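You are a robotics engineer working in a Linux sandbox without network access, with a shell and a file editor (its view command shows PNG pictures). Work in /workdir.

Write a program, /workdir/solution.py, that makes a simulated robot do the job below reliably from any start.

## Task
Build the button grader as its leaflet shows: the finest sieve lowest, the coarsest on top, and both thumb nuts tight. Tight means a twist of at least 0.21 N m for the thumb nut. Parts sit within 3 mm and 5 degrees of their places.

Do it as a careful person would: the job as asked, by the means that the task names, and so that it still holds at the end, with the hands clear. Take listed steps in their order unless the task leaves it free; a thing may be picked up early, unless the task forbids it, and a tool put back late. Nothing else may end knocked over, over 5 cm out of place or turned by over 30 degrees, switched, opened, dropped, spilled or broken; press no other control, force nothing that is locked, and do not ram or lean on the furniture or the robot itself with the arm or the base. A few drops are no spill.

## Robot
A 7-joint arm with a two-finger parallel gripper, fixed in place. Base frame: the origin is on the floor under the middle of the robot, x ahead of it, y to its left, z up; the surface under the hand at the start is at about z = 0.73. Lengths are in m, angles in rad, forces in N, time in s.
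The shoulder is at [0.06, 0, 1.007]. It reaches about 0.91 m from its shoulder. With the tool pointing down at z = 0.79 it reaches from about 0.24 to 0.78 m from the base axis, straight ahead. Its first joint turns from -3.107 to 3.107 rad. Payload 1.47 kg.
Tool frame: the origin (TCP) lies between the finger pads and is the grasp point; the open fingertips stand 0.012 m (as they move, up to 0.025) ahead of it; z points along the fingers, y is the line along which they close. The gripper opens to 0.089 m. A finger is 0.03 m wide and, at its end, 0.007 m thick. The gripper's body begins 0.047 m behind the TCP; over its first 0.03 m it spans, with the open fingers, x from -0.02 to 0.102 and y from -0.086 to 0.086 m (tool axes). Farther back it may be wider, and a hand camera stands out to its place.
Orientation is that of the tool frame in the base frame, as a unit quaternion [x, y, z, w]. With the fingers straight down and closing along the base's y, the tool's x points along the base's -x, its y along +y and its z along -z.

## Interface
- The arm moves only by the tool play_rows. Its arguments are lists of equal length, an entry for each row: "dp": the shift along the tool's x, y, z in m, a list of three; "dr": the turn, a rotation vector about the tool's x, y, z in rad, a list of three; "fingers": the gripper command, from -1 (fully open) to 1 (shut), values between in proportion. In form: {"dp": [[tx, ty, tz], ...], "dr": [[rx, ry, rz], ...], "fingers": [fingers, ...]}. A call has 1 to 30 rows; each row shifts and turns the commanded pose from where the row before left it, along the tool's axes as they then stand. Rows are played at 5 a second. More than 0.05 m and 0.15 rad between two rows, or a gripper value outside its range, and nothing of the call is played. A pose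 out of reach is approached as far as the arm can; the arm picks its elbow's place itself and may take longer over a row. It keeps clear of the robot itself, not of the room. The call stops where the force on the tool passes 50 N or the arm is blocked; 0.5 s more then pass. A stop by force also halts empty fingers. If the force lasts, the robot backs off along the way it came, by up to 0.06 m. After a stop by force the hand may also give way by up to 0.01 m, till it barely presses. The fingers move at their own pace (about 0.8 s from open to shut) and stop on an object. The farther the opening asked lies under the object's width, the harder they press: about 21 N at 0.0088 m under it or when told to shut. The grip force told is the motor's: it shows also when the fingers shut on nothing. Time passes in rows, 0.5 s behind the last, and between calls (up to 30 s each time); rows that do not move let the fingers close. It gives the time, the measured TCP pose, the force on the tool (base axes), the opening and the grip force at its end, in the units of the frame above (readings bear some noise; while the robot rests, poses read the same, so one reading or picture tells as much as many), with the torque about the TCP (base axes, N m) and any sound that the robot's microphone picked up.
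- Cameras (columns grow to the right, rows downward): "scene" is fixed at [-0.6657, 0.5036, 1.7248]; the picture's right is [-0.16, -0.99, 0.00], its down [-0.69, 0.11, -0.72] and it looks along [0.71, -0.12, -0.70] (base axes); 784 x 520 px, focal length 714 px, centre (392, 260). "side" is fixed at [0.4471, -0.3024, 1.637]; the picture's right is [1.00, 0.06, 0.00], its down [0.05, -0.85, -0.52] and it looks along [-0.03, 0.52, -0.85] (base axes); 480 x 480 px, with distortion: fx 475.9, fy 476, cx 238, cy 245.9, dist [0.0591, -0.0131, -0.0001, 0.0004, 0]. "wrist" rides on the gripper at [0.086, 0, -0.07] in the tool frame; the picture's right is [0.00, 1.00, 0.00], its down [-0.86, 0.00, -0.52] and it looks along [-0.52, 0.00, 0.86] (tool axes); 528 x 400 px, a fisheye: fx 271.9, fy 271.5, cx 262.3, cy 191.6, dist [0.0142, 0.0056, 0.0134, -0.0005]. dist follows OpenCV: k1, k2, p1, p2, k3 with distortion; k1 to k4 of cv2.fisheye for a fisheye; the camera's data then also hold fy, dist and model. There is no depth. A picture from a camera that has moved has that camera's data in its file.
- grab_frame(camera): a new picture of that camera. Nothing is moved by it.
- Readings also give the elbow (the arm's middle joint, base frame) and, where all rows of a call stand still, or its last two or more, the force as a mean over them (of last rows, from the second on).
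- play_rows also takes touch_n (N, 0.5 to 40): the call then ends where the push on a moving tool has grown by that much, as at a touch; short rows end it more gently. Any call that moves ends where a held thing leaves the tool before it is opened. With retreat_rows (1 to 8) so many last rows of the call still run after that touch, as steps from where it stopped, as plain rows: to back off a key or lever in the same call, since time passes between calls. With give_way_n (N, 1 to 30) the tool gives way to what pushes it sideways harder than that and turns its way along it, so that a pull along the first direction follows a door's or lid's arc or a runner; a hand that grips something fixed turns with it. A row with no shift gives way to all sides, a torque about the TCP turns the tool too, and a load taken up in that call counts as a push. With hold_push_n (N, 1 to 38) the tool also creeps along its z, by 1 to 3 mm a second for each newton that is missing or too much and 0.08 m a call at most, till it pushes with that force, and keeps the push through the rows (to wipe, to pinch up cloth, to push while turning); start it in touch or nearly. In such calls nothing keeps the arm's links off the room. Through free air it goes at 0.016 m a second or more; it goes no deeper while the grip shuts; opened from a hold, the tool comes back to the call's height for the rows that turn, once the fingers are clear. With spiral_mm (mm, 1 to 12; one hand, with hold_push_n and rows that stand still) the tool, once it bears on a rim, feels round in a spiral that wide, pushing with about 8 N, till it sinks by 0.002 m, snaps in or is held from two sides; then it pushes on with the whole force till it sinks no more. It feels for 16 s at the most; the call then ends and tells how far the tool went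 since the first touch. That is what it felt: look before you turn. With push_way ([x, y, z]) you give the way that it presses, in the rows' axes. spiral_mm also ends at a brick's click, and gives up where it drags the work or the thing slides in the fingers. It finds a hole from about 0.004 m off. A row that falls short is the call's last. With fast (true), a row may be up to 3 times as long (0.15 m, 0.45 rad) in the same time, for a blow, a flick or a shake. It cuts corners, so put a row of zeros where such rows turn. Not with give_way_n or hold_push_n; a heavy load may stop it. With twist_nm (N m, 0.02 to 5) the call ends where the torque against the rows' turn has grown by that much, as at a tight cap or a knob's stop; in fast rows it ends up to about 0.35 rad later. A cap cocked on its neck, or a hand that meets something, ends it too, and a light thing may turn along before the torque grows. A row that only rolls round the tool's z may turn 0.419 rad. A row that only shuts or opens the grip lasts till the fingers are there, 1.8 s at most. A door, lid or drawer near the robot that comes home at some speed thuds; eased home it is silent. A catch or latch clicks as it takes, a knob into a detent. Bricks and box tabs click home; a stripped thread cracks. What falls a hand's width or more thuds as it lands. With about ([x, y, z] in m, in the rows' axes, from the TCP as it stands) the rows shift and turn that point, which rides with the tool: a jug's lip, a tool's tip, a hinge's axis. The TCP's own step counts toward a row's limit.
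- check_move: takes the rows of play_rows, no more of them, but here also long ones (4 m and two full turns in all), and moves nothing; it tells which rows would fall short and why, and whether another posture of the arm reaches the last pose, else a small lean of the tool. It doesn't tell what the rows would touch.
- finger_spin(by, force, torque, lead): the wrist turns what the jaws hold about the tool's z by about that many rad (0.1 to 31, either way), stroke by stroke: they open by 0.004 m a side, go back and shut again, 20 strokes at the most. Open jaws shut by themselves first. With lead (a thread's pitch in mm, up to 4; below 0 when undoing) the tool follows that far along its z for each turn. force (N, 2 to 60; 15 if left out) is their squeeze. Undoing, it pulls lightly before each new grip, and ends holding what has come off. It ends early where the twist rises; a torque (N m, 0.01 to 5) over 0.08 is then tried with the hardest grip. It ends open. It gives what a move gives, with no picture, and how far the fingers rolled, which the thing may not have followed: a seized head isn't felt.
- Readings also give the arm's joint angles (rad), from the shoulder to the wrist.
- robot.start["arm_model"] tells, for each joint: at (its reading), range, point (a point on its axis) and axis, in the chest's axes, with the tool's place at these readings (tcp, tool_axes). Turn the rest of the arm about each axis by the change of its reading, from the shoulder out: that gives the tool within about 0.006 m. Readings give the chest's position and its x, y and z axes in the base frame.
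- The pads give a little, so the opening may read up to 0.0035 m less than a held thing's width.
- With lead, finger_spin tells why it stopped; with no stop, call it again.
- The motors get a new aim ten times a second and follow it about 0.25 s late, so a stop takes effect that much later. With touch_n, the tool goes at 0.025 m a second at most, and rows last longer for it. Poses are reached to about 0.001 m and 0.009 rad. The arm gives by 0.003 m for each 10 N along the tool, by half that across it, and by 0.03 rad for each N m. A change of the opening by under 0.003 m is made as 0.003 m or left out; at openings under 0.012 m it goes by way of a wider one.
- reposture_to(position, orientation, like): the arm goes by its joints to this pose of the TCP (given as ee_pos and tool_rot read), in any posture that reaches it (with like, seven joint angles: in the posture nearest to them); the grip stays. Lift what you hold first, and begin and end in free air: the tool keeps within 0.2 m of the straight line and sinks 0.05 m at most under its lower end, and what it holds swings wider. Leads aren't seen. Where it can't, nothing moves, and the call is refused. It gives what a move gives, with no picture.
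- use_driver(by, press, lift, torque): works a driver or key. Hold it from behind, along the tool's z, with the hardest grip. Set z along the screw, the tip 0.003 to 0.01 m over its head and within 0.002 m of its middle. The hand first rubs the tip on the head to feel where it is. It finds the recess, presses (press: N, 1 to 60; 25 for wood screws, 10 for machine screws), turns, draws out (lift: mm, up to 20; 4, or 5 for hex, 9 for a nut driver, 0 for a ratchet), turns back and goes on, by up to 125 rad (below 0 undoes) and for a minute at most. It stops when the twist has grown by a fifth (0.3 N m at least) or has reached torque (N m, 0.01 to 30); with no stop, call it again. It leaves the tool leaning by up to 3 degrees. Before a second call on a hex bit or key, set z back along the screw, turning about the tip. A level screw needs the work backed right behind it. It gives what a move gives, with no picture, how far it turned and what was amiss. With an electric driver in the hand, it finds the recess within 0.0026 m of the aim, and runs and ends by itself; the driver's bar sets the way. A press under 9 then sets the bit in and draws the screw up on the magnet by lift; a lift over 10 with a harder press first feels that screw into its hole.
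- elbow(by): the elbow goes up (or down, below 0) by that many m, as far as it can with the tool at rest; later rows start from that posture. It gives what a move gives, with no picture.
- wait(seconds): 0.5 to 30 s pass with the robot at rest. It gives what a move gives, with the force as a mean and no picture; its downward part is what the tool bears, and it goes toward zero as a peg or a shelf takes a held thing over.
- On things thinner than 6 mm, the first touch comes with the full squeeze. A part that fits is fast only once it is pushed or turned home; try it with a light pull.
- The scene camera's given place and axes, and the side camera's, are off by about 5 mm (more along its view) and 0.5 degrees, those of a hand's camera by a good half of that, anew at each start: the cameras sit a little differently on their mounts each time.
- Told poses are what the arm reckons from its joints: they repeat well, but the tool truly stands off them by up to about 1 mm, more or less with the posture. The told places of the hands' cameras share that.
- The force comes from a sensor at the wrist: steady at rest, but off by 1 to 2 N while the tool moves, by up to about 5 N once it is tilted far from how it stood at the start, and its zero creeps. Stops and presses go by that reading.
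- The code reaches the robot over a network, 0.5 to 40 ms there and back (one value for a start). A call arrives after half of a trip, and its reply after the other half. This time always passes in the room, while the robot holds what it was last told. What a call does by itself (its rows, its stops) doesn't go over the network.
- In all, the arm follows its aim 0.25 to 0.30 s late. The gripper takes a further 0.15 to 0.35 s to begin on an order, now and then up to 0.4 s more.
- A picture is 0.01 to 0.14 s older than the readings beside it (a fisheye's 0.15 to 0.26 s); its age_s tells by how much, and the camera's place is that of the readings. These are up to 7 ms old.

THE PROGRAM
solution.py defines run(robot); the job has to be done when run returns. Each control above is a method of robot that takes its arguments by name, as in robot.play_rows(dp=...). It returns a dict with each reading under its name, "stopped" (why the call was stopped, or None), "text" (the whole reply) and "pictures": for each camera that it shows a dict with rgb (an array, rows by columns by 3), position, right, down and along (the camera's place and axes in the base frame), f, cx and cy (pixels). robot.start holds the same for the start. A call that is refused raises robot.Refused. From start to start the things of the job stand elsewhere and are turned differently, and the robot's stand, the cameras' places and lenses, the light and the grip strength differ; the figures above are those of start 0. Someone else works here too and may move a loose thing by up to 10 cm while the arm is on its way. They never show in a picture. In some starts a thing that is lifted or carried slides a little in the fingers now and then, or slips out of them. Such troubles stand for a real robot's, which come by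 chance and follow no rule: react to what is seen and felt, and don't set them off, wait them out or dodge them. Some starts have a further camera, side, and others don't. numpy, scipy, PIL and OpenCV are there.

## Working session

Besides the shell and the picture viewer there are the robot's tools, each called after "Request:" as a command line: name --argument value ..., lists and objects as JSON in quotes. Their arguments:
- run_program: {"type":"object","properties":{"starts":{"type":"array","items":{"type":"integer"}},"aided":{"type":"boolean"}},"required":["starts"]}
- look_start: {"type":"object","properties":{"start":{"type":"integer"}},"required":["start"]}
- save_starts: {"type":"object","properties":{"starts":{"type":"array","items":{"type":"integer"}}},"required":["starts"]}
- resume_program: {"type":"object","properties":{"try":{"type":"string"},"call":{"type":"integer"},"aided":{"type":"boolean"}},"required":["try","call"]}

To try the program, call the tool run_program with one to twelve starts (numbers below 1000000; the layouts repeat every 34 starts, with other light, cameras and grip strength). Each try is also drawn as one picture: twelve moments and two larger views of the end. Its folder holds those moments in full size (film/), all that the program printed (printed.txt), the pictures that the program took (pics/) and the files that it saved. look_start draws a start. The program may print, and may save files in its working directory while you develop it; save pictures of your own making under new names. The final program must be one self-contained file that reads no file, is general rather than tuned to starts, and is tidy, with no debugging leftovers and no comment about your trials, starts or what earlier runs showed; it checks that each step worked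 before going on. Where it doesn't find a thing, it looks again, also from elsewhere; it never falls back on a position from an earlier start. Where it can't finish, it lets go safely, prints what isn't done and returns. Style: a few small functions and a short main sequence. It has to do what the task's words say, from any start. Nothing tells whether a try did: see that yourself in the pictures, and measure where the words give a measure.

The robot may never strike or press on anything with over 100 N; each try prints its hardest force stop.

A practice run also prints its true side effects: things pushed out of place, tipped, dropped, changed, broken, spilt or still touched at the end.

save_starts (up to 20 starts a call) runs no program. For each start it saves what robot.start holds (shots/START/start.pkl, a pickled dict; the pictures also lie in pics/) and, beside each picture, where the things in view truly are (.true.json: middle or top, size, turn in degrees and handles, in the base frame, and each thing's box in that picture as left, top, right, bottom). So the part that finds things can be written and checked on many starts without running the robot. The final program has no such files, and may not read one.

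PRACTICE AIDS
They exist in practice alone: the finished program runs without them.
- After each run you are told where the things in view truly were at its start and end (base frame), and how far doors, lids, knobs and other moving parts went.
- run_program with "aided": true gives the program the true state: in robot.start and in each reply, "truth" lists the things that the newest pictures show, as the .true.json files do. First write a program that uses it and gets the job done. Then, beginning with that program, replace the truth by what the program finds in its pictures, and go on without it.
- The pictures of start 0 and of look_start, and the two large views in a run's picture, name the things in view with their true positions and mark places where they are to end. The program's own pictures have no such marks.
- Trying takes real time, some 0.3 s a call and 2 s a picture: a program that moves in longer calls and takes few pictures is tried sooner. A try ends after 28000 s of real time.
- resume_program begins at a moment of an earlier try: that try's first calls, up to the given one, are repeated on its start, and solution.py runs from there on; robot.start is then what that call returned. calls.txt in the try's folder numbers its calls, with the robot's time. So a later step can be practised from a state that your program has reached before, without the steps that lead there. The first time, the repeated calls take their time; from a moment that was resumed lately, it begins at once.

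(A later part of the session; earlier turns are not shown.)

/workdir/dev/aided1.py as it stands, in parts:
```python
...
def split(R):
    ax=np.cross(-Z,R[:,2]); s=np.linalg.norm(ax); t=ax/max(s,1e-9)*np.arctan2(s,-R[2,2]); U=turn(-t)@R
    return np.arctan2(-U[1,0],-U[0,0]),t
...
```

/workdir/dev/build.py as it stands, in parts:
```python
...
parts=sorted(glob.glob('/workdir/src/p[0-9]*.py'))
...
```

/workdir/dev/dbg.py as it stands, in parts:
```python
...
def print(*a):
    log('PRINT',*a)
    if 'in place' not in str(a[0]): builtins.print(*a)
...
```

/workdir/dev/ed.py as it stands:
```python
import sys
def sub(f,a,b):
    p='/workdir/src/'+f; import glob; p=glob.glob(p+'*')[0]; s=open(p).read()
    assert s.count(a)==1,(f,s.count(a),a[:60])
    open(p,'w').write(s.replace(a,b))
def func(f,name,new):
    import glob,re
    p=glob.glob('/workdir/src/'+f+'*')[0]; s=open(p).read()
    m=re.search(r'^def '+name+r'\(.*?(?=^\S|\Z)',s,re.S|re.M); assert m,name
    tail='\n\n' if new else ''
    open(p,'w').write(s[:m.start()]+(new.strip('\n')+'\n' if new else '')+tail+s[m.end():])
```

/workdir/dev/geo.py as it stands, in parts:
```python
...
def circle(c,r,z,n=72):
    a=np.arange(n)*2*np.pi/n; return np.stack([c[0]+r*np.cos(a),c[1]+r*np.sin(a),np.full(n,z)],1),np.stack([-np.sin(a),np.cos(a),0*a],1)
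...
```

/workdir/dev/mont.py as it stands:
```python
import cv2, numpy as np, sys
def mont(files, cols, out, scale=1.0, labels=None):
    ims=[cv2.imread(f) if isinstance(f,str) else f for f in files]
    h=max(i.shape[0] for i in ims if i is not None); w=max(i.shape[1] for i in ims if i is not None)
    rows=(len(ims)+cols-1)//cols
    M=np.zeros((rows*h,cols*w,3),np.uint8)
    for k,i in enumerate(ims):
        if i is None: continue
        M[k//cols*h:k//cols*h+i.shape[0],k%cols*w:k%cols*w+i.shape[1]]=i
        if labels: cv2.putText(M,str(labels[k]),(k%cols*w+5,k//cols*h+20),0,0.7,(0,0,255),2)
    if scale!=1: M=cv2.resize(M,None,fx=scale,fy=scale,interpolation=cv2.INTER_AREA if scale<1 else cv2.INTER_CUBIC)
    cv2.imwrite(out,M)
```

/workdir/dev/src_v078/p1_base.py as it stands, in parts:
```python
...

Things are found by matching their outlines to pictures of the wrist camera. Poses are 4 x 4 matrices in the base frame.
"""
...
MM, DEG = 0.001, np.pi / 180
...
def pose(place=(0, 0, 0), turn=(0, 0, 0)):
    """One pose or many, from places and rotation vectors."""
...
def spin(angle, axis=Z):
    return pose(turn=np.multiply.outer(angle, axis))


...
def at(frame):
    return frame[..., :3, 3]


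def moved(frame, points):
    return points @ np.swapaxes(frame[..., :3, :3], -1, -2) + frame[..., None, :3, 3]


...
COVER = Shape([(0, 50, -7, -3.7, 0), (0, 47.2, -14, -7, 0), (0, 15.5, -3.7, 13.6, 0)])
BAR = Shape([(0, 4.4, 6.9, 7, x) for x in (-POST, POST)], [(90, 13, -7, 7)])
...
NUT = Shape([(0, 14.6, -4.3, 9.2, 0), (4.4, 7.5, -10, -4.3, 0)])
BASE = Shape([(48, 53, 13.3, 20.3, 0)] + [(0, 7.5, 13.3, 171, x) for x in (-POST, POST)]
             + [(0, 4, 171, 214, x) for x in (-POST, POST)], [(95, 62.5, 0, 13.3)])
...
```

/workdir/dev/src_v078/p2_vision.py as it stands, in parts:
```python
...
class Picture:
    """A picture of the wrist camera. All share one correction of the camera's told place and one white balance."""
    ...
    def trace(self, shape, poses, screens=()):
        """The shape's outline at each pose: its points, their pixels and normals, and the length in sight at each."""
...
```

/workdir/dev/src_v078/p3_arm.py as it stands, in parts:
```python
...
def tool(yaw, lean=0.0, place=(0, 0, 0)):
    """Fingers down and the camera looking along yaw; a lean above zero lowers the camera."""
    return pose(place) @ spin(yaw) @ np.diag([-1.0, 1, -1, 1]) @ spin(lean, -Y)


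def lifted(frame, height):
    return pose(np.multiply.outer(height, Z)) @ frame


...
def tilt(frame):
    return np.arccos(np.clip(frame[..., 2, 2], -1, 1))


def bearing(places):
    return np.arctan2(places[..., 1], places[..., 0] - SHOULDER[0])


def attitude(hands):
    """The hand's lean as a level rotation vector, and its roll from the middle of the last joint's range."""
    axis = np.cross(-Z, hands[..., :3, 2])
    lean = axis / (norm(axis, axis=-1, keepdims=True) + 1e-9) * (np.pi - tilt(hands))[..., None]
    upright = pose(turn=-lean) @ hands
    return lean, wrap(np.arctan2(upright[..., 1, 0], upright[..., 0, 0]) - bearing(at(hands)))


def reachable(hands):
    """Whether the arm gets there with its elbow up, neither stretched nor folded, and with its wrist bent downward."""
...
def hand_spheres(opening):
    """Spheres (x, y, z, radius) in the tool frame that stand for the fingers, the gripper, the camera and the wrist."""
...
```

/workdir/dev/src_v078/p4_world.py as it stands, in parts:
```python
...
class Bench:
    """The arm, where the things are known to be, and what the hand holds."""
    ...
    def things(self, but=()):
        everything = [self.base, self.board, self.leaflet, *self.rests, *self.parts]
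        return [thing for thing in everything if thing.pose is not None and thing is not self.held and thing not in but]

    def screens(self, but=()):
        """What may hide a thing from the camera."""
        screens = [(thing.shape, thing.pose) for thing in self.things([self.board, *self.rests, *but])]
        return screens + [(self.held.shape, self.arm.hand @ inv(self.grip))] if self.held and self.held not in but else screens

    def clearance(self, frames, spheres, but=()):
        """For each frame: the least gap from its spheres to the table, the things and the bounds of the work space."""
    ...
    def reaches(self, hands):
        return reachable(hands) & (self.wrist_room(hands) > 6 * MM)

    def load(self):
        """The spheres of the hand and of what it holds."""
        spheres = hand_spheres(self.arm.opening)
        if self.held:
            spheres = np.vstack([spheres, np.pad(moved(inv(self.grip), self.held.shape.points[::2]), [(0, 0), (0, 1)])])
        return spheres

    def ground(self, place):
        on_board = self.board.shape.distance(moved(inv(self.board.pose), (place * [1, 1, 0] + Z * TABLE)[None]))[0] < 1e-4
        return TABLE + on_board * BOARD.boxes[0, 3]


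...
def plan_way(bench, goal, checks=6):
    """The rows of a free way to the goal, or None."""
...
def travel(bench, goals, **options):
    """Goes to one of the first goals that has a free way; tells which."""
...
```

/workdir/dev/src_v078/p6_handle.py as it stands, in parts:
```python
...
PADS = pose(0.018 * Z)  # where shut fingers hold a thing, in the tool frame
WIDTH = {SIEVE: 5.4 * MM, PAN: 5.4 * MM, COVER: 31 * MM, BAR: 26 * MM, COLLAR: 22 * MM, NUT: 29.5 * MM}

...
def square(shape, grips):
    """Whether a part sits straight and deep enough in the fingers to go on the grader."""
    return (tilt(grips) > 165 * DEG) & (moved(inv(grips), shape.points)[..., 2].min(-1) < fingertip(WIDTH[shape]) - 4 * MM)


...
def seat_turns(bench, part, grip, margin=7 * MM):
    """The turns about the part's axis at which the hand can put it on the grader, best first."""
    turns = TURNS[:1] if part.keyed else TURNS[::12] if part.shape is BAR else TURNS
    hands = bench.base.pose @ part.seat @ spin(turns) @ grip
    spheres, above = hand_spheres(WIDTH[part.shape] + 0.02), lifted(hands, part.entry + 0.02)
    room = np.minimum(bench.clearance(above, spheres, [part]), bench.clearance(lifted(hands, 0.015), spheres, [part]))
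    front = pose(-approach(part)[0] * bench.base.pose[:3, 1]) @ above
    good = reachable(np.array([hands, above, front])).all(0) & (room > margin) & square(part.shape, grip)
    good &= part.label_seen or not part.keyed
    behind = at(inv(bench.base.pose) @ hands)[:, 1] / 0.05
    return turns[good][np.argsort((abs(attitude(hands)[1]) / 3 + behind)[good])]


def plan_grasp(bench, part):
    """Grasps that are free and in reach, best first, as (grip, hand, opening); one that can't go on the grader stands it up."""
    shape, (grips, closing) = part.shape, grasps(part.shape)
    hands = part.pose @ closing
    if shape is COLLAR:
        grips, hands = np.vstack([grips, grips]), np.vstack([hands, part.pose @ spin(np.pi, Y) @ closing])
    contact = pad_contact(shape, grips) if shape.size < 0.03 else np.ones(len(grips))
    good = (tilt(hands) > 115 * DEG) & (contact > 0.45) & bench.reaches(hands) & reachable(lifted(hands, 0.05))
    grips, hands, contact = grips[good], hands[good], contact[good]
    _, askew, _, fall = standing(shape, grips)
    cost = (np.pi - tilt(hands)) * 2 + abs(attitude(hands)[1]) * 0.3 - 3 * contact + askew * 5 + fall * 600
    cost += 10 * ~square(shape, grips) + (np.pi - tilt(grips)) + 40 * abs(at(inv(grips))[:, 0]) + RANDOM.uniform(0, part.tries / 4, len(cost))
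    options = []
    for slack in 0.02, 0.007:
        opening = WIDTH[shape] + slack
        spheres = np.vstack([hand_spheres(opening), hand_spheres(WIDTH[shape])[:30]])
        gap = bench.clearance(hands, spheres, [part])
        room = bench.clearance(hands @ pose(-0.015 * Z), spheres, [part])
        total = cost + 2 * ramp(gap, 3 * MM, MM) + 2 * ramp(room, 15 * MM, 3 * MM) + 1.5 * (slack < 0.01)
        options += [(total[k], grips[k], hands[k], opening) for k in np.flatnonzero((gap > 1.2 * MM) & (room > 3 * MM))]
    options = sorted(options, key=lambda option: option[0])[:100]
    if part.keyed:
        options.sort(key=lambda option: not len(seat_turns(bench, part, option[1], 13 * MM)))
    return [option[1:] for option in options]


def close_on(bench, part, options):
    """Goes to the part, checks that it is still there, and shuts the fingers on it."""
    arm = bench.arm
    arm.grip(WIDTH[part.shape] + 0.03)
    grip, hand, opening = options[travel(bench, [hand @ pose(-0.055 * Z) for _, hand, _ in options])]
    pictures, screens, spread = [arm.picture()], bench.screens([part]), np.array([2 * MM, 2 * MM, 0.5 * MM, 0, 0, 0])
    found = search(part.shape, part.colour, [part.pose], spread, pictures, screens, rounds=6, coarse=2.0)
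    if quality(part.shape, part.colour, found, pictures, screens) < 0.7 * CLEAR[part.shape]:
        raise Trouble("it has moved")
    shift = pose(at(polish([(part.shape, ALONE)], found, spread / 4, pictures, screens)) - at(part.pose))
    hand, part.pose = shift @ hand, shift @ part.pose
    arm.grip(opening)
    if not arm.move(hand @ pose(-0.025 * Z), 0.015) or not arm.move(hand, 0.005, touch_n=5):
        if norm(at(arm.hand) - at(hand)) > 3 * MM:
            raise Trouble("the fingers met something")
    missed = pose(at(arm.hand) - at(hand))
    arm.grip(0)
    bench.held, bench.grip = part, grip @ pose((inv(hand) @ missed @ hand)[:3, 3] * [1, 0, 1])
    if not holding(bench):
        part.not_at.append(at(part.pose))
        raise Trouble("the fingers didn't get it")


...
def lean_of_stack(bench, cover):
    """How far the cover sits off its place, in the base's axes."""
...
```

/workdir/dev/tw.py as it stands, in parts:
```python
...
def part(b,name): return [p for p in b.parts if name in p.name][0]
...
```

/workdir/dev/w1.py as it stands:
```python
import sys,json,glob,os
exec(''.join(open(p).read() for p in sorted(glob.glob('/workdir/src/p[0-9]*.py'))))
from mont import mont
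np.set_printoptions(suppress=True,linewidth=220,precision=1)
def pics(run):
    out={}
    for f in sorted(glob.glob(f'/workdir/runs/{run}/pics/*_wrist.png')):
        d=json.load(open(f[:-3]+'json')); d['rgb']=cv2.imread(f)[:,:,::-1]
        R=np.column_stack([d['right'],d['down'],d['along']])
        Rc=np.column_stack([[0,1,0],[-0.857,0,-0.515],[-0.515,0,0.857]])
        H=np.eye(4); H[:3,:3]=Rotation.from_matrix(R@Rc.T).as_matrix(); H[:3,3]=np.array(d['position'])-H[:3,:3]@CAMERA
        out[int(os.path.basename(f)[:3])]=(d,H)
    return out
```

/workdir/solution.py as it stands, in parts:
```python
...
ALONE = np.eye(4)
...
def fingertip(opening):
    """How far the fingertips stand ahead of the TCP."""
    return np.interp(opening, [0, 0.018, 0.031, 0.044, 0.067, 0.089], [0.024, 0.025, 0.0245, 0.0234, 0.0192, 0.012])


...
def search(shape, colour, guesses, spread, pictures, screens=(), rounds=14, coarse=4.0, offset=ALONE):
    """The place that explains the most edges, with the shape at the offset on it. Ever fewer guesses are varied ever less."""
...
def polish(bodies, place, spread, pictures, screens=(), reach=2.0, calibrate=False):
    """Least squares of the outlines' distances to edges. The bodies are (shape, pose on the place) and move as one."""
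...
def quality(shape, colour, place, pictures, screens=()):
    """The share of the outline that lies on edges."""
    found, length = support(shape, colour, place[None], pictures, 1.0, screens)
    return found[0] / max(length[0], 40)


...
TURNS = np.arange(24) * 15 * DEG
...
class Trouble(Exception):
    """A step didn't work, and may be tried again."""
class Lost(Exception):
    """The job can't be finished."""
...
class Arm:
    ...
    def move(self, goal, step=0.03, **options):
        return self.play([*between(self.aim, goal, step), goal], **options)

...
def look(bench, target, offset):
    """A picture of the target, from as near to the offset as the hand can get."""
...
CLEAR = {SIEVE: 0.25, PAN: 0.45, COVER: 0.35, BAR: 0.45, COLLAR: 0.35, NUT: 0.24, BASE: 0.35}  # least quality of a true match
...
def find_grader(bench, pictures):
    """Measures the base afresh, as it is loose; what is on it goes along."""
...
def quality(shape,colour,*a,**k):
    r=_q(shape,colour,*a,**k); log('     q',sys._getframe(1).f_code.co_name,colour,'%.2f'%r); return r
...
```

```bash
cd /workdir/dev; grep -n "thumb nut" ../runs/079_start13623/log.txt | sed 's/  */ /g' | cut -c1-200 | tail -70 | head -50; grep -n "lean_of" ../runs/079_start13620/log.txt
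```

```text
33: right thumb nut at [627.5 91.1 750. ] tilt 0.0 yaw 0.0 | err [-0.5 2.1 7. ] ttilt 37 tyaw -70.0
34: left thumb nut at [704.9 314. 750. ] tilt 0.0 yaw 0.0 | err [-2.1 2. 8. ] ttilt 14 tyaw 124.0
300:[c377 p81 cpu79] examine right thumb nut at [627.8 88.5 742.5] tilt 36.9 yaw -48.0 | err [-0.2 0.5 -0.5] ttilt 38 tyaw -69.0
301:[c377 p81 cpu80] plan_grasp right thumb nut 100 options
303:[c378 p81 cpu86] PRINT right thumb nut: no free way
310: right thumb nut at [627.5 91.1 750. ] tilt 0.0 yaw 0.0 | err [-0.5 3.1 7. ] ttilt 38 tyaw -69.0
311: left thumb nut at [704.9 314. 750. ] tilt 0.0 yaw 0.0 | err [-2.1 2. 8. ] ttilt 14 tyaw 124.0
313:[c399 p87 cpu90] examine right thumb nut at [627.7 88.6 742.4] tilt 37.8 yaw -50.0 | err [-0.3 0.6 -0.6] ttilt 38 tyaw -69.0
314:[c399 p87 cpu92] plan_grasp right thumb nut 100 options
316:[c400 p87 cpu96] PRINT right thumb nut: no free way
322: right thumb nut at [627.5 91.1 750. ] tilt 0.0 yaw 0.0 | err [-0.5 3.1 7. ] ttilt 38 tyaw -69.0
323: left thumb nut at [704.9 314. 750. ] tilt 0.0 yaw 0.0 | err [-2.1 2. 8. ] ttilt 14 tyaw 124.0
327:[c422 p93 cpu101] examine right thumb nut at [627.8 89. 742.6] tilt 37.5 yaw -49.8 | err [-0.2 1. -0.4] ttilt 38 tyaw -69.0
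328:[c422 p93 cpu102] plan_grasp right thumb nut 100 options
330:[c423 p93 cpu106] PRINT right thumb nut: no free way
337: right thumb nut at [627.5 91.1 750. ] tilt 0.0 yaw 0.0 | err [-0.5 3.1 7. ] ttilt 38 tyaw -69.0
338: left thumb nut at [704.9 314. 750. ] tilt 0.0 yaw 0.0 | err [-2.1 2. 8. ] ttilt 14 tyaw 124.0
342:[c447 p99 cpu113] examine right thumb nut at [627.6 88.6 742.4] tilt 37.1 yaw -50.2 | err [-0.4 0.6 -0.6] ttilt 38 tyaw -69.0
343:[c447 p99 cpu115] plan_grasp right thumb nut 100 options
345:[c448 p99 cpu121] PRINT right thumb nut: no free way
351: right thumb nut at [629.3 89.3 750. ] tilt 0.0 yaw 0.0 | err [1.3 1.3 7. ] ttilt 38 tyaw -69.0
352: left thumb nut at [704.9 314. 750. ] tilt 0.0 yaw 0.0 | err [-2.1 2. 8. ] ttilt 14 tyaw 124.0
355:[c469 p105 cpu127] examine right thumb nut at [628. 88.6 741.8] tilt 37.0 yaw -50.1 | err [ 0. 0.6 -1.2] ttilt 38 tyaw -69.0
356:[c469 p105 cpu129] plan_grasp right thumb nut 100 options
358:[c470 p105 cpu135] PRINT right thumb nut: no free way
364: right thumb nut at [627.5 91.1 750. ] tilt 0.0 yaw 0.0 | err [-0.5 3.1 7. ] ttilt 38 tyaw -69.0
365: left thumb nut at [704.9 314. 750. ] tilt 0.0 yaw 0.0 | err [-2.1 2. 8. ] ttilt 14 tyaw 124.0
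367:[c490 p111 cpu141] examine right thumb nut at [627.8 89. 742.9] tilt 39.0 yaw -50.8 | err [-0.2 1. -0.1] ttilt 38 tyaw -69.0
368:[c490 p111 cpu142] plan_grasp right thumb nut 100 options
370:[c491 p111 cpu146] PRINT right thumb nut: no free way
377: right thumb nut at [629.3 92.9 750. ] tilt 0.0 yaw 0.0 | err [1.3 4.9 7. ] ttilt 38 tyaw -69.0
378: left thumb nut at [704.9 314. 750. ] tilt 0.0 yaw 0.0 | err [-2.1 2. 8. ] ttilt 14 tyaw 124.0
380:[c512 p117 cpu151] examine right thumb nut at [627.4 88.7 743. ] tilt 38.2 yaw -50.6 | err [-0.6 0.7 -0. ] ttilt 38 tyaw -69.0
381:[c512 p117 cpu152] plan_grasp right thumb nut 100 options
383:[c513 p117 cpu156] PRINT right thumb nut: no free way
390: right thumb nut at [627.5 91.1 750. ] tilt 0.0 yaw 0.0 | err [-0.5 3.1 7. ] ttilt 38 tyaw -69.0
391: left thumb nut at [704.9 314. 750. ] tilt 0.0 yaw 0.0 | err [-2.1 2. 8. ] ttilt 14 tyaw 124.0
394:[c535 p123 cpu161] examine right thumb nut at [627.8 89.1 742.9] tilt 37.2 yaw -49.7 | err [-0.2 1.1 -0.1] ttilt 38 tyaw -69.0
395:[c535 p123 cpu162] plan_grasp right thumb nut 100 options
397:[c536 p123 cpu166] PRINT right thumb nut: no free way
404: right thumb nut at [627.5 91.1 750. ] tilt 0.0 yaw 0.0 | err [-0.5 3.1 7. ] ttilt 38 tyaw -69.0
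405: left thumb nut at [704.9 314. 750. ] tilt 0.0 yaw 0.0 | err [-2.1 2. 8. ] ttilt 14 tyaw 124.0
407:[c557 p129 cpu171] examine right thumb nut at [627.5 89.3 742.3] tilt 37.6 yaw -49.5 | err [-0.5 1.3 -0.7] ttilt 38 tyaw -69.0
408:[c557 p129 cpu172] plan_grasp right thumb nut 100 options
410:[c558 p129 cpu176] PRINT right thumb nut: no free way
417: right thumb nut at [627.5 91.1 750. ] tilt 0.0 yaw 0.0 | err [-0.5 3.1 7. ] ttilt 38 tyaw -69.0
418: left thumb nut at [704.9 314. 750. ] tilt 0.0 yaw 0.0 | err [-2.1 2. 8. ] ttilt 14 tyaw 124.0
420:[c579 p135 cpu181] examine right thumb nut at [628. 88.9 742.5] tilt 38.4 yaw -49.2 | err [-0. 0.9 -0.5] ttilt 38 tyaw -69.0
421:[c579 p135 cpu182] plan_grasp right thumb nut 100 options
423:[c580 p135 cpu186] PRINT right thumb nut: no free way
428:[c665 p107 cpu111]      q lean_of_stack black 0.85
429:[c665 p107 cpu111] lean_of_stack [-1.6  0.4  0. ] cover at [551.3 -49.8 895. ] tilt 0.0 yaw -90.1 | err [ 0.3 -0.8 -0. ] ttilt 0 tyaw -45.0
```

```bash
cd /workdir/dev; cat > w10.py <<'EOF'
import pickle,glob,types
exec(''.join(open(p).read() for p in sorted(glob.glob('/workdir/src/p[0-9]*.py'))))
np.set_printoptions(suppress=True,linewidth=220,precision=2)
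def shots(run):
    out=[]
    with open(f'/workdir/runs/{run}/shots.pkl','rb') as f:
        while True:
            try: out.append(pickle.load(f))
            except EOFError: return out
def bench_at(s):
    b=Bench(types.SimpleNamespace(start=s['state'],Refused=Exception))
    for t,(n,T,pl) in zip([b.base,b.board,b.leaflet,*b.rests,*b.parts],s['world']['things']): t.pose,t.placed=T,pl
    b.arm.can_follow=lambda rows:True
    return b
if __name__=='__main__':
    S=shots('079_start13623'); b=bench_at(S[80]); p=b.parts[10]
    p.pose=pose([.6278,.0885,.7425],Z*-48*DEG)@spin(36.9*DEG,Y)
    b.arm.state['width']=WIDTH[NUT]+0.03
    o=plan_grasp(b,p)
    print('aim',at(b.arm.aim),attitude(b.arm.aim),reachable(b.arm.aim))
    for k in (0,1,2,3,4,5,6,9,13,20,30,45,70,80,90,99):
        g,h,op=o[k]; pre=h@pose(-0.055*Z)
        print(k,'lean',attitude(h)[0]/DEG,'roll %.2f'%attitude(h)[1],'grip lean %.0f'%(180-tilt(g)/DEG),'op',round(op,3),'reach',reachable(h),reachable(pre),[bool(reachable(lifted(pre,z-pre[2,3]))) for z in (.8,.825,.85,.9)],'z %.3f'%pre[2,3],'clr %.3f'%b.clearance(pre[None],b.load())[0], plan_way(b,pre) is not None)
EOF
python w10.py
```

```text
aim [0.61 0.17 0.84] (array([ 0.04,  0.23, -0.  ]), np.float64(-0.4195948988867171)) True
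0 lean [19.99 18.   -0.  ] roll -0.99 grip lean 10 op 0.05 reach True True [True, True, True, True] z 0.812 clr 0.009 False
1 lean [19.99 18.   -0.  ] roll -0.98 grip lean 10 op 0.05 reach True True [True, True, True, True] z 0.811 clr 0.006 False
2 lean [19.99 18.   -0.  ] roll -0.98 grip lean 10 op 0.05 reach True True [True, True, True, True] z 0.811 clr 0.001 False
3 lean [19.99 18.   -0.  ] roll 2.15 grip lean 10 op 0.05 reach True True [True, True, True, True] z 0.812 clr 0.009 False
4 lean [19.99 18.   -0.  ] roll 2.16 grip lean 10 op 0.05 reach True True [True, True, True, True] z 0.811 clr 0.006 False
5 lean [19.99 18.   -0.  ] roll -0.98 grip lean 10 op 0.05 reach True True [True, True, True, True] z 0.813 clr 0.005 False
6 lean [22.02 16.22 -0.  ] roll -0.74 grip lean 10 op 0.05 reach True True [True, True, True, True] z 0.815 clr 0.007 False
9 lean [18.43 20.2  -0.  ] roll -1.24 grip lean 10 op 0.05 reach True True [True, True, True, True] z 0.815 clr 0.005 False
13 lean [19.99 18.   -0.  ] roll -0.98 grip lean 10 op 0.05 reach True True [True, True, True, True] z 0.815 clr 0.004 False
20 lean [19.99 18.   -0.  ] roll -0.99 grip lean 10 op 0.05 reach True True [True, True, True, True] z 0.817 clr 0.007 False
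30 lean [19.99 18.   -0.  ] roll 2.16 grip lean 10 op 0.05 reach True True [True, True, True, True] z 0.815 clr 0.004 False
45 lean [18.43 20.2  -0.  ] roll 1.92 grip lean 10 op 0.05 reach True True [True, True, True, True] z 0.815 clr -0.003 False
70 lean [24.39 14.98 -0.  ] roll -0.48 grip lean 10 op 0.05 reach True True [True, True, True, True] z 0.815 clr 0.002 False
80 lean [19.99 18.   -0.  ] roll 2.16 grip lean 10 op 0.037 reach True True [True, True, True, True] z 0.811 clr 0.001 False
90 lean [18.43 20.2  -0.  ] roll 1.90 grip lean 10 op 0.037 reach True True [True, True, True, True] z 0.815 clr 0.005 False
99 lean [22.02 16.22 -0.  ] roll 2.40 grip lean 10 op 0.037 reach True True [True, True, True, True] z 0.815 clr 0.007 False
```

```bash
cd /workdir/dev; nproc; ls ../runs/*/shots.pkl | wc -l; ls -d ../runs/*/ | while read d; do [ -f $d/shots.pkl ] && echo -n "$(basename $d) "; done | tr ' ' '\n' | tail -40 | tr '\n' ' '; cat > w11.py <<'EOF'
import sys,pickle,glob,types
src=sys.argv[1]
exec(open('w10.py').read().replace('/workdir/src/',src+'/').replace("__name__=='__main__'","False"))
from multiprocessing import Pool
RUNS=sys.argv[2].split(',')
W=[]
for r in RUNS:
    S=shots(r); s=[x for x in S if x.get('world') and x['world']['things'][14][2] and not x['world']['held']][1]
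    W.append({'state':s['state'],'world':s['world']})
def case(n):
    rng=np.random.default_rng(n); b=bench_at(W[n%len(W)])
    k=[10,8][n//len(W)%2]; p=b.parts[k]; p.placed=False
    for q in b.parts[10:]: q.pose=None
    for _ in range(100):
        x,y=rng.uniform(0.25,0.5),rng.uniform(-0.17,0.17); place=at(b.board.pose@pose([x,y,0]))
        if norm(place[:2])<0.87: break
    lean=rng.choice([0,15,25,37,90,180] if k==10 else [0,20,30,90])*DEG
    T=pose(place,Z*rng.uniform(-np.pi,np.pi))@spin(lean,Y)
    T=lifted(T,b.ground(place)-moved(T,p.shape.points)[:,2].min()+(0.002 if 0<lean<60*DEG else 0)); p.pose=T
    b.arm.state=dict(b.arm.state,width=WIDTH[p.shape]+0.03)
    b.arm.aim=tool(bearing(place)-np.pi,0,place*[.85,.85,0]+Z*0.86)
    b.arm.play=lambda rows,**o:True; b.arm.right_elbow=lambda:None
    o=plan_grasp(b,p)
    if not o: return n,'none',k,round(x,2),round(y,2),round(lean/DEG),round(norm(place[:2]),2)
    try: i=travel(b,[h@pose(-0.055*Z) for _,h,_ in o])
    except Trouble: return n,'noway',k,round(x,2),round(y,2),round(lean/DEG),round(norm(place[:2]),2)
    return n,'ok',i,bool(square(p.shape,o[i][0]))
if __name__=='__main__':
    with Pool(int(sys.argv[4])) as P: R=P.map(case,range(int(sys.argv[3])),4)
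    bad=[r for r in R if r[1]!='ok']; print(len(R),'bad',len(bad),'square',sum(r[3] for r in R if r[1]=='ok'),'first',sum(r[2]==0 for r in R if r[1]=='ok'))
    for r in bad: print(*r)
EOF
export OMP_NUM_THREADS=1 OPENBLAS_NUM_THREADS=1; time python w11.py /workdir/dev/src_v078 079_start13623,079_start13620 160 $(nproc)
```

```text
2
99
036_start225 036_start230 036_start245 036_start255 036_start777777 037_start204 037_start205 037_start209 037_start210 037_start211 037_start212 037_start216 037_start217 039_start1006 040_start204 041_start210 042_start209 043_start204 043_start205 043_start209 043_start211 043_start216 043_start217 044_start211 045_start205 045_start217 045_start218 045_start219 045_start221 045_start222 045_start226 045_start228 051_start240 051_start241 051_start243 051_start244 051_start246 051_start249 079_start13620 079_start13623 160 bad 4 square 91 first 152
15 none 8 0.42 0.11 0 0.77
57 none 10 0.42 -0.01 180 0.68
60 none 10 0.33 -0.16 180 0.48
143 none 8 0.35 0.16 0 0.78
real	7m37.735s
user	6m31.661s
sys	0m53.509s
```

```bash
cd /workdir/dev; python - <<'EOF'
from ed import *
sub('p6','''    good = (tilt(hands) > 115 * DEG) & (contact > 0.45) & bench.reaches(hands) & reachable(lifted(hands, 0.05))
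''','''    good = (tilt(hands) > 115 * DEG) & (contact > 0.45) & reachable(hands @ STANDOFF) & reachable(lifted(hands, 0.05))
    good[good] = bench.reaches(hands[good])
''')
sub('p6','''    options = []
    for slack in 0.02, 0.007:
''','''    cost += 20 * (bench.clearance(hands @ STANDOFF, hand_spheres(WIDTH[shape] + 0.03)) < 11 * MM)
    options = []
    for slack in 0.02, 0.007:
''')
sub('p6','[hand @ pose(-0.055 * Z) for _, hand, _ in options]','[hand @ STANDOFF for _, hand, _ in options]')
sub('p6','''WIDTH = {''','''STANDOFF = pose(-0.055 * Z)  # where the hand stops before a grasp, for a last look
WIDTH = {''')
sub('p6','''    return turns[good][np.argsort((abs(attitude(hands)[1]) / 3 + behind)[good])]
''','''    swapped = (part.shape is BAR) * ((bench.base.pose @ spin(turns))[:, :3, 0] @ part.pose[:3, 0] < 0)  # end for end
    return turns[good][np.argsort((abs(attitude(hands)[1]) / 3 + behind + 3 * swapped)[good])]
''')
EOF
export OMP_NUM_THREADS=1 OPENBLAS_NUM_THREADS=1; time python w10.py; cat > w12.py <<'EOF'
exec(open('w1.py').read())
import pickle
exec(open('w10.py').read().split('def shots')[1].join(['def shots','']).replace("__name__=='__main__'","False"))
S=shots('079_start13620'); s=S[-1]; b=bench_at(s); Picture.correction=s['fix']; Picture.balance=s['balance']
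P=pics('078_start13620'); ims=[]
cover=b.parts[6]
for k in 679,686,693,701,-1:
    d,H=P[k] if k>0 else (s['pictures']['wrist'],b.arm.hand); p=Picture(d,H,0.051)
    b.arm.picture=lambda:p
    l=lean_of_stack(b,cover); print(k,at(H)*1000,'lean',l*1000,'base',at(b.base.pose)*1000,np.arctan2(b.base.pose[1,0],b.base.pose[0,0])/DEG,'cover',at(cover.pose)*1000)
    if k in(679,701,-1):
        big=cv2.resize(d['rgb'],None,fx=3,fy=3,interpolation=cv2.INTER_CUBIC)
        for sh,T,col in (COVER,cover.pose,(255,0,0)),(BASE,b.base.pose,(0,255,0)),(BAR,b.base.pose@b.parts[7].seat,(0,0,255)):
            _,uv,_,piece=p.trace(sh,T[None],b.screens([t for t in b.things() if t.shape is sh]))
            for u,pc in zip(uv[0],piece[0]):
                if pc>0.3: cv2.circle(big,tuple((u*3+1).round().astype(int)),1,col,-1)
        ims.append(big[50:900,500:1080])
cv2.imwrite('a.png',np.hstack(ims)[:,:,::-1])
EOF
python w12.py
```

```text
aim [0.61 0.17 0.84] (array([ 0.04,  0.23, -0.  ]), np.float64(-0.4195948988867171)) True
0 lean [ 5.13  4.62 -0.  ] roll -0.98 grip lean 30 op 0.05 reach True True [True, True, True, True] z 0.815 clr 0.045 True
1 lean [12.56 11.31 -0.  ] roll -0.98 grip lean 20 op 0.05 reach True True [True, True, True, True] z 0.813 clr 0.044 True
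2 lean [-2.3  -2.07  0.  ] roll -0.98 grip lean 40 op 0.05 reach True True [True, True, True, True] z 0.817 clr 0.044 True
3 lean [ 0.74 10.7  -0.  ] roll -1.21 grip lean 30 op 0.05 reach True True [True, True, True, True] z 0.818 clr 0.048 True
4 lean [ 4.84 -8.53  0.  ] roll -0.77 grip lean 40 op 0.05 reach True True [True, True, True, True] z 0.816 clr 0.044 True
5 lean [10.72 -0.38  0.  ] roll -0.76 grip lean 30 op 0.05 reach True True [True, True, True, True] z 0.818 clr 0.048 True
6 lean [ 5.13  4.62 -0.  ] roll -0.99 grip lean 30 op 0.05 reach True True [True, True, True, True] z 0.819 clr 0.048 True
9 lean [12.56 11.31 -0.  ] roll -0.98 grip lean 20 op 0.05 reach True True [True, True, True, True] z 0.816 clr 0.043 True
13 lean [12.56 11.31 -0.  ] roll -0.99 grip lean 20 op 0.05 reach True True [True, True, True, True] z 0.817 clr 0.047 True
20 lean [ 9.54 15.53 -0.  ] roll -1.22 grip lean 20 op 0.05 reach True True [True, True, True, True] z 0.817 clr 0.047 True
30 lean [ 4.84 -8.53  0.  ] roll -0.78 grip lean 40 op 0.05 reach True True [True, True, True, True] z 0.819 clr 0.047 True
45 lean [12.56 11.31 -0.  ] roll -0.99 grip lean 20 op 0.05 reach True True [True, True, True, True] z 0.819 clr 0.046 True
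70 lean [-7.97  5.71  0.  ] roll -1.19 grip lean 40 op 0.05 reach True True [True, True, True, True] z 0.819 clr 0.047 True
80 lean [-2.3  -2.07  0.  ] roll -0.99 grip lean 40 op 0.05 reach True True [True, True, True, True] z 0.823 clr 0.050 True
90 lean [ 0.74 10.7  -0.  ] roll -1.19 grip lean 30 op 0.05 reach True True [True, True, True, True] z 0.819 clr 0.049 True
99 lean [-7.97  5.71  0.  ] roll -1.19 grip lean 40 op 0.05 reach True True [True, True, True, True] z 0.816 clr 0.044 True
real	0m2.887s
user	0m2.271s
sys	0m0.304s
Traceback (most recent call last):
  File "/workdir/dev/w12.py", line 4, in <module>
    S=shots('079_start13620'); s=S[-1]; b=bench_at(s); Picture.correction=s['fix']; Picture.balance=s['balance']
                                          ~~~~~~~~^^^
  File "<string>", line 8, in bench_at
NameError: name 'types' is not defined. Did you mean: 'type'? Or did you forget to import 'types'?
```

View /workdir/dev/a.png

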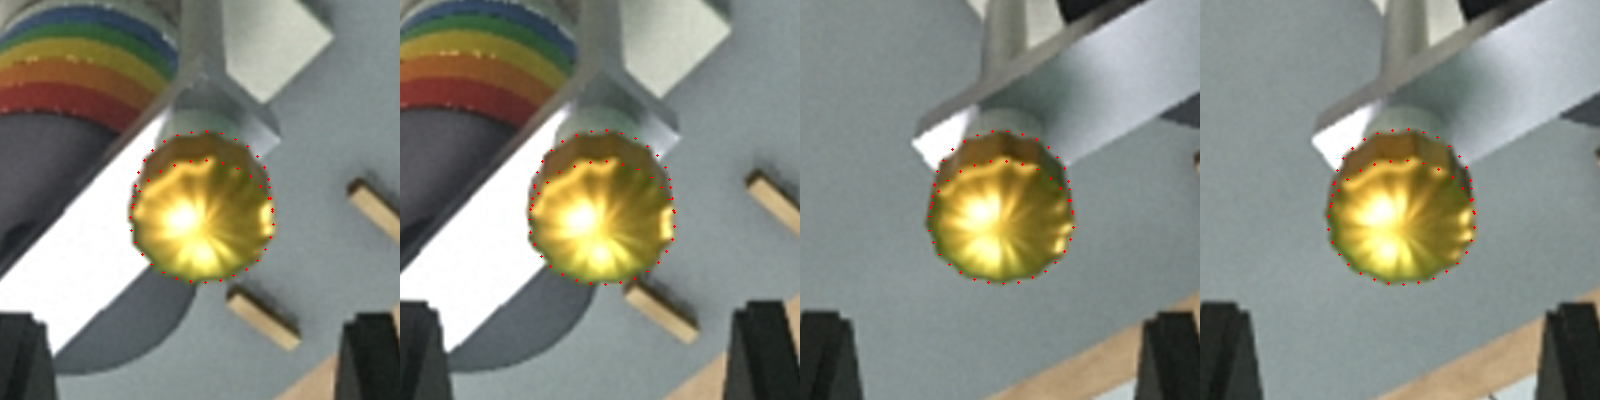

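```bash
cd /workdir/dev; sed -i 's/^import pickle$/import pickle,types/' w12.py; python w12.py
```

```text
679 [550.  -51.3 984.4] lean [ 5.3 -0.4  0. ] base [550.6 -46.3 739. ] -90.00001674060768 cover [550.3 -51.6 895. ]
686 [549.6 -46.8 984.7] lean [-4.8 -0.5  0. ] base [550.5 -51.5 739. ] -90.08105790022572 cover [550.  -46.7 895. ]
693 [549.7 -51.8 985.3] lean [-0.8 -0.6  0. ] base [550.6 -51.5 739. ] -90.09076326209103 cover [550.  -50.7 895. ]
701 [549.3 -45.9 985.8] lean [-5.2 -1.2  0. ] base [550.7 -51.5 739. ] -90.12115182940586 cover [549.5 -46.3 895. ]
-1 [551.  -50.1 984.8] lean [-1.6  0.4  0. ] base [550.8 -51.3 739. ] -90.05659514574386 cover [551.3 -49.8 895. ]
```

View /workdir/dev/a.png

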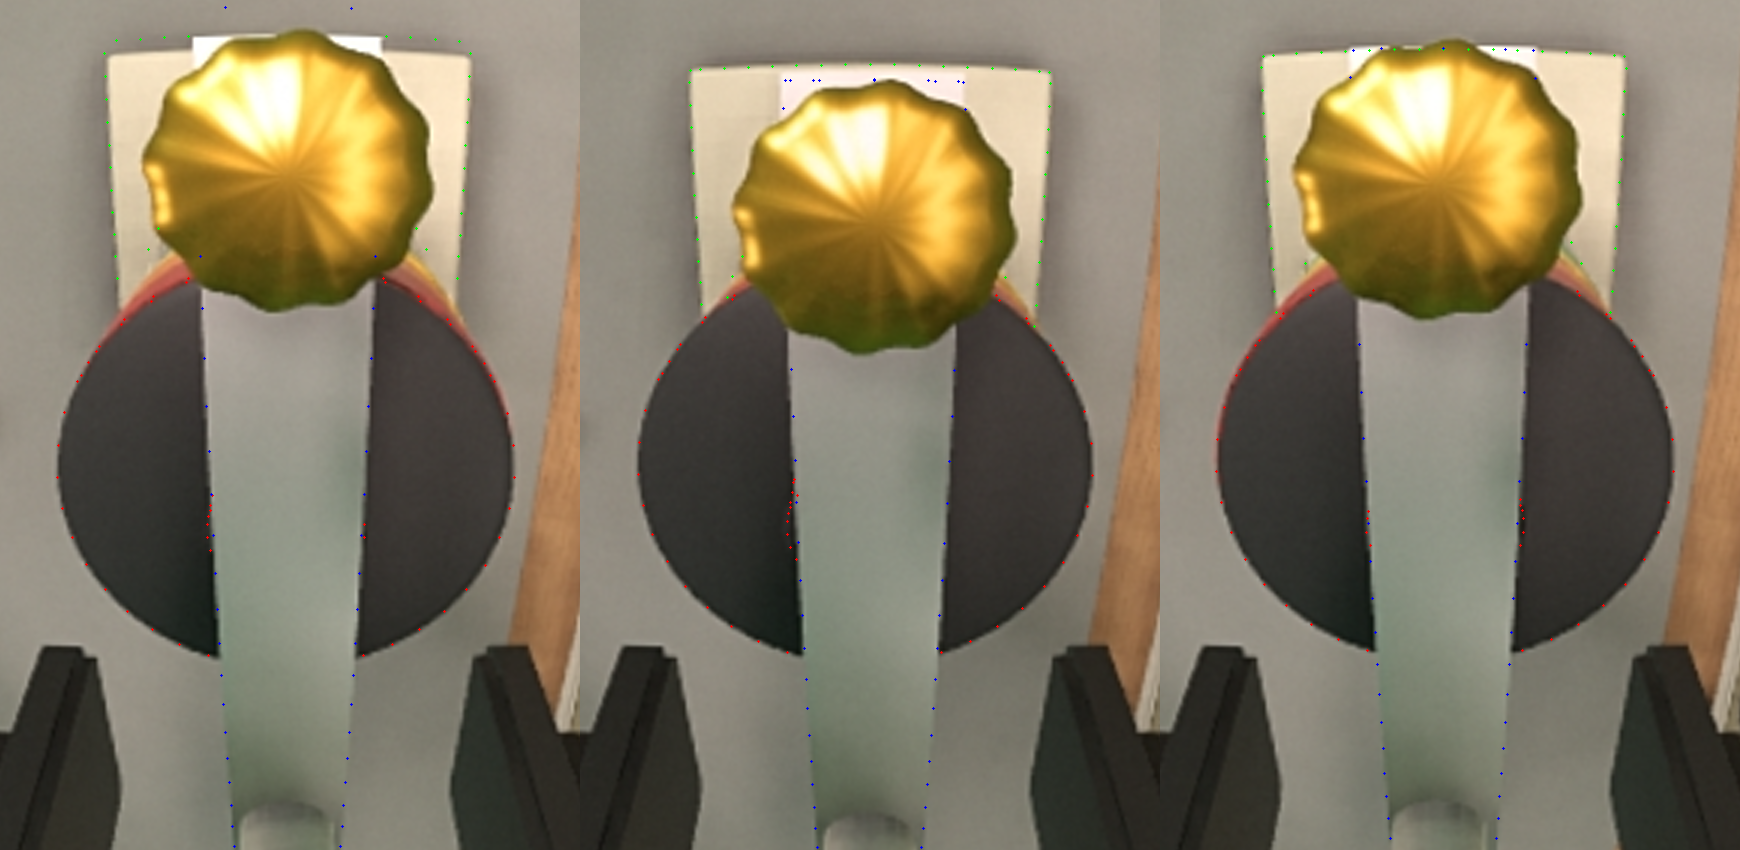

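```bash
cd /workdir/dev; python - <<'EOF'
from ed import *
func('p6','lean_of_stack','''
def lean_of_stack(bench, cover):
    """How far the cover sits off its place, in the base's axes, as seen from both front corners."""
    middle, spread = at(bench.base.pose) + 0.11 * Z, np.array([4 * MM, 4 * MM, 0, 0, 0, 0])
    pictures = [look(bench, middle, (bench.base.pose @ spin(side * DEG))[:3, :3] @ [0, -0.16, 0.18]) for side in (35, -35)]
    find_grader(bench, pictures)
    screens, home = bench.screens([cover]), bench.base.pose @ cover.seat
    found = search(COVER, cover.colour, [home], spread, pictures, screens)
    cover.pose = polish([(COVER, ALONE)], found, spread / 2, pictures, screens)
    if quality(COVER, cover.colour, cover.pose, pictures, screens) < CLEAR[COVER]:
        raise Trouble("the cover isn't to be seen on the stack")
    return at(inv(home) @ cover.pose)


def centre(bench, cover, lean):
    """Takes the cover's knob past the bar and brings it to the middle."""
    arm, grips = bench.arm, cover.seat @ tool(TURNS[::12], 0, (fingertip(WIDTH[COVER]) + 5 * MM) * Z)
    arm.grip(WIDTH[COVER] + 0.02)
    grip = grips[travel(bench, lifted(bench.base.pose @ grips, 0.06))]
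    if arm.move(bench.base.pose @ pose(lean * X) @ grip, 0.005, touch_n=6):
        arm.grip(0)
        arm.move(bench.base.pose @ grip, 0.002, touch_n=10)
        arm.grip(WIDTH[COVER] + 0.02)
    arm.move(lifted(arm.aim, 0.06), 0.02)
''')
func('p6','straighten','''
def straighten(bench):
    """The rings have some play, so the stack may have come to lean."""
    cover = next(part for part in bench.parts if part.shape is COVER)
    for goes_left in 4, 3, 2, 1, 0:
        with contextlib.suppress(Trouble):
            lean = lean_of_stack(bench, cover)
            if norm(lean) < 2 * MM:
                return
            if goes_left:
                centre(bench, cover, lean)
    raise Lost("the stack doesn't show as straight")
''')
EOF
cat st0.py | cut -c1-300; ls ../runs/05[4-8]_start3415; tail -3 ../runs/052_start3415/calls.txt ../runs/053_start3415/calls.txt ../runs/058_start3415/calls.txt 2>/dev/null; head -3 ../runs/058_start3415/calls.txt;  grep -n "FIX" ../runs/058_start3415/solution.py | cut -c1-420
cat > body_lean.py <<'EOF'
def body(b):
    for p in b.parts: p.placed = True
    cover = b.parts[6]
    for k in range(3):
        t = b.arm.state["time_s"]
        l = lean_of_stack(b, cover)
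        print("lean", (l * 1000).round(1), "base", (at(b.base.pose) * 1000).round(1), "cover", (at(cover.pose) * 1000).round(1), round(b.arm.state["time_s"] - t))
    b.arm.move(lifted(b.arm.aim, max(1.06 - b.arm.aim[2, 3], 0.01)))
EOF
python mkres.py body_lean.py 079_start13620:105 051_start240:-1 051_start241:-1 051_start243:-1 051_start246:-1
```

```text
FIX=[[0.9999882129522385, -0.001068729079593819, 0.004736219456782904, -0.002251983045664325], [0.0010661506527973896, 0.9999992821127254, 0.0005468974488459222, 0.0022750017369675326], [-0.0047368005419183646, -0.0005418414790739312, 0.9999886344996315, -0.0029157169843201805], [0.0, 0.0, 0.0, 1.0]
../runs/054_start3415:
calls.txt
film
film.png
pics
printed.txt
solution.py

../runs/055_start3415:
calls.txt
film
film.png
pics
printed.txt
solution.py

../runs/056_start3415:
calls.txt
film
film.png
pics
printed.txt
solution.py

../runs/057_start3415:
calls.txt
film
film.png
pics
printed.txt
solution.py

../runs/058_start3415:
calls.txt
film
film.png
pics
printed.txt
solution.py
1 1.2 s play_rows
2 4.2 s play_rows
3 6.7 s play_rows
1310:FIX=[[0.9999882129522385, -0.001068729079593819, 0.004736219456782904, -0.002251983045664325], [0.0010661506527973896, 0.9999992821127254, 0.0005468974488459222, 0.0022750017369675326], [-0.0047368005419183646, -0.0005418414790739312, 0.9999886344996315, -0.0029157169843201805], [0.0, 0.0, 0.0, 1.0]]
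1316:    Picture.correction = np.array(FIX)
1438 lines
079_start13620 call 661
051_start240 call 475
051_start241 call 498
051_start243 call 481
051_start246 call 527
```

```bash
cd /workdir; tail -c 600 solution.py; grep -c "def body" solution.py; ls -d runs/*3415; for r in runs/05[23]_start3415 runs/058_start3415; do [ -d $r ] && (echo $r; tail -n 2 $r/calls.txt); done
```

```text
; spy('recover',lambda r,*a:'')
spy('label_turn',lambda r,*a:r)
_q=quality
def quality(shape,colour,*a,**k):
    r=_q(shape,colour,*a,**k); log('     q',sys._getframe(1).f_code.co_name,colour,'%.2f'%r); return r
_Bench=Bench
def Bench(robot): BENCH[0]=_Bench(robot); return BENCH[0]
_run=run
def run(robot):
    try: _run(Spy(robot))
    except Exception: log(traceback.format_exc()); builtins.print(traceback.format_exc()[-900:])
    b=BENCH[0]; builtins.print('placed',sum(p.placed for p in b.parts),'calls',CALLS[0],'pics',len(SHOTS),'cpu %.0f'%(time.process_time()-T0),'t',b.arm.state['time_s'])
1
runs/053_start3415
runs/054_start3415
runs/055_start3415
runs/056_start3415
runs/057_start3415
runs/058_start3415
runs/053_start3415
472 1186.3 s grab_frame
473 1189.1 s play_rows
runs/058_start3415
482 1200.6 s play_rows
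483 1200.6 s grab_frame
```

Request:
resume_program --try "079_start13620" --call 661 --aided true

```text
start 13620: the program ran to its end; ended at 1318 s after 24 calls; force stops 0; side effects: none; picture: runs/080_start13620/film.png
truly, at the start (base frame, m): catch pan middle [0.565, -0.401, 0.753], turned 75.0 degrees; blue sieve middle [0.43, 0.135, 0.753], turned -90.0 degrees; green sieve middle [0.575, -0.235, 0.753], turned -90.0 degrees; yellow sieve middle [0.487, 0.271, 0.753], turned -177.0 degrees; orange sieve middle [0.386, -0.246, 0.753], turned 158.0 degrees; red sieve middle [0.575, 0.135, 0.753], turned -90.0 degrees; sieve cover middle [0.364, 0.255, 0.753], turned -1.0 degrees; clamp bar middle [0.395, -0.05, 0.758], turned -90.0 degrees; spacer collar middle [0.682, -0.388, 0.741], turned 88.0 degrees; spacer collar middle [0.378, -0.416, 0.747], turned -6.0 degrees; thumb nut middle [0.447, -0.346, 0.749], turned 155.0 degrees; thumb nut middle [0.41, -0.498, 0.74], turned -151.0 degrees; grader base middle [0.55, -0.05, 0.846], turned -90.0 degrees; grader board middle [0.5, -0.05, 0.74], turned -90.0 degrees; button grader leaflet middle [0.789, -0.13, 0.863], turned -88.0 degrees
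truly, at the end (base frame, m): catch pan middle [0.551, -0.05, 0.769], turned 16.0 degrees; blue sieve middle [0.551, -0.05, 0.79], turned -90.0 degrees; green sieve middle [0.551, -0.05, 0.811], turned -89.0 degrees; yellow sieve middle [0.551, -0.05, 0.832], turned -90.0 degrees; orange sieve middle [0.551, -0.05, 0.853], turned -90.0 degrees; red sieve middle [0.55, -0.049, 0.874], turned -90.0 degrees; sieve cover middle [0.551, -0.049, 0.895], turned -45.0 degrees; clamp bar middle [0.551, -0.05, 0.917], turned -90.0 degrees; spacer collar middle [0.55, -0.124, 0.932], turned -76.0 degrees; spacer collar middle [0.55, 0.024, 0.932], turned 56.0 degrees; thumb nut middle [0.55, 0.024, 0.95], turned 173.0 degrees; thumb nut middle [0.55, -0.124, 0.95], turned -100.0 degrees; grader base middle [0.55, -0.05, 0.846], turned -90.0 degrees; grader board middle [0.5, -0.05, 0.74], turned -90.0 degrees; button grader leaflet middle [0.789, -0.13, 0.863], turned -88.0 degrees
lean [-0.9  0.1  0. ] base [551.3 -51.  739. ] cover [551.4 -50.1 895. ] 12
lean [-0.9  0.1  0. ] base [551.3 -50.9 739. ] cover [551.4 -50.  895. ] 20
lean [-0.8  0.2  0. ] base [551.5 -50.6 739. ] cover [551.6 -49.9 895. ] 21
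placed 12 calls 24 pics 6 cpu 12 t 1317.7
```

Request:
resume_program --try "051_start240" --call 475 --aided true

```text
start 240: the program ran to its end; ended at 1235 s after 24 calls; force stops 0; side effects: none; picture: runs/081_start240/film.png
truly, at the start (base frame, m): catch pan middle [0.832, 0.256, 0.752], turned -106.0 degrees; blue sieve middle [0.229, 0.423, 0.753], turned -122.0 degrees; green sieve middle [0.643, 0.311, 0.753], turned -45.0 degrees; yellow sieve middle [0.286, 0.668, 0.753], turned -45.0 degrees; orange sieve middle [0.503, 0.178, 0.753], turned -126.0 degrees; red sieve middle [0.382, 0.573, 0.753], turned -45.0 degrees; sieve cover middle [0.127, 0.566, 0.753], turned 3.0 degrees; clamp bar middle [0.385, 0.315, 0.758], turned -45.0 degrees; spacer collar middle [0.665, 0.011, 0.747], turned -21.0 degrees; spacer collar middle [0.604, 0.211, 0.747], turned -146.0 degrees; thumb nut middle [0.563, 0.106, 0.749], turned 147.0 degrees; thumb nut middle [0.786, 0.154, 0.749], turned 114.0 degrees; grader base middle [0.495, 0.424, 0.846], turned -45.0 degrees; grader board middle [0.46, 0.389, 0.74], turned -45.0 degrees
truly, at the end (base frame, m): catch pan middle [0.495, 0.425, 0.769], turned -111.0 degrees; blue sieve middle [0.495, 0.424, 0.79], turned -44.0 degrees; green sieve middle [0.495, 0.425, 0.811], turned -45.0 degrees; yellow sieve middle [0.495, 0.425, 0.832], turned -45.0 degrees; orange sieve middle [0.495, 0.425, 0.853], turned -45.0 degrees; red sieve middle [0.495, 0.425, 0.874], turned -45.0 degrees; sieve cover middle [0.495, 0.424, 0.895], turned -41.0 degrees; clamp bar middle [0.494, 0.425, 0.917], turned -44.0 degrees; spacer collar middle [0.548, 0.372, 0.932], turned 15.0 degrees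; spacer collar middle [0.443, 0.476, 0.932], turned -106.0 degrees; thumb nut middle [0.442, 0.476, 0.95], turned 156.0 degrees; thumb nut middle [0.547, 0.372, 0.95], turned 123.0 degrees; grader base middle [0.495, 0.424, 0.846], turned -45.0 degrees; grader board middle [0.46, 0.389, 0.74], turned -45.0 degrees; button grader leaflet middle [0.72, 0.589, 0.863], turned -40.0 degrees
lean [ 0.6 -0.2  0. ] base [495.1 424.3 739. ] cover [495.4 423.7 895. ] 12
lean [ 0.4 -1.2  0. ] base [495.7 425.2 739. ] cover [495.1 424.  895. ] 18
lean [ 0.4 -1.   0. ] base [495.6 425.1 739. ] cover [495.2 424.1 895. ] 19
placed 12 calls 24 pics 6 cpu 7 t 1235.0
```

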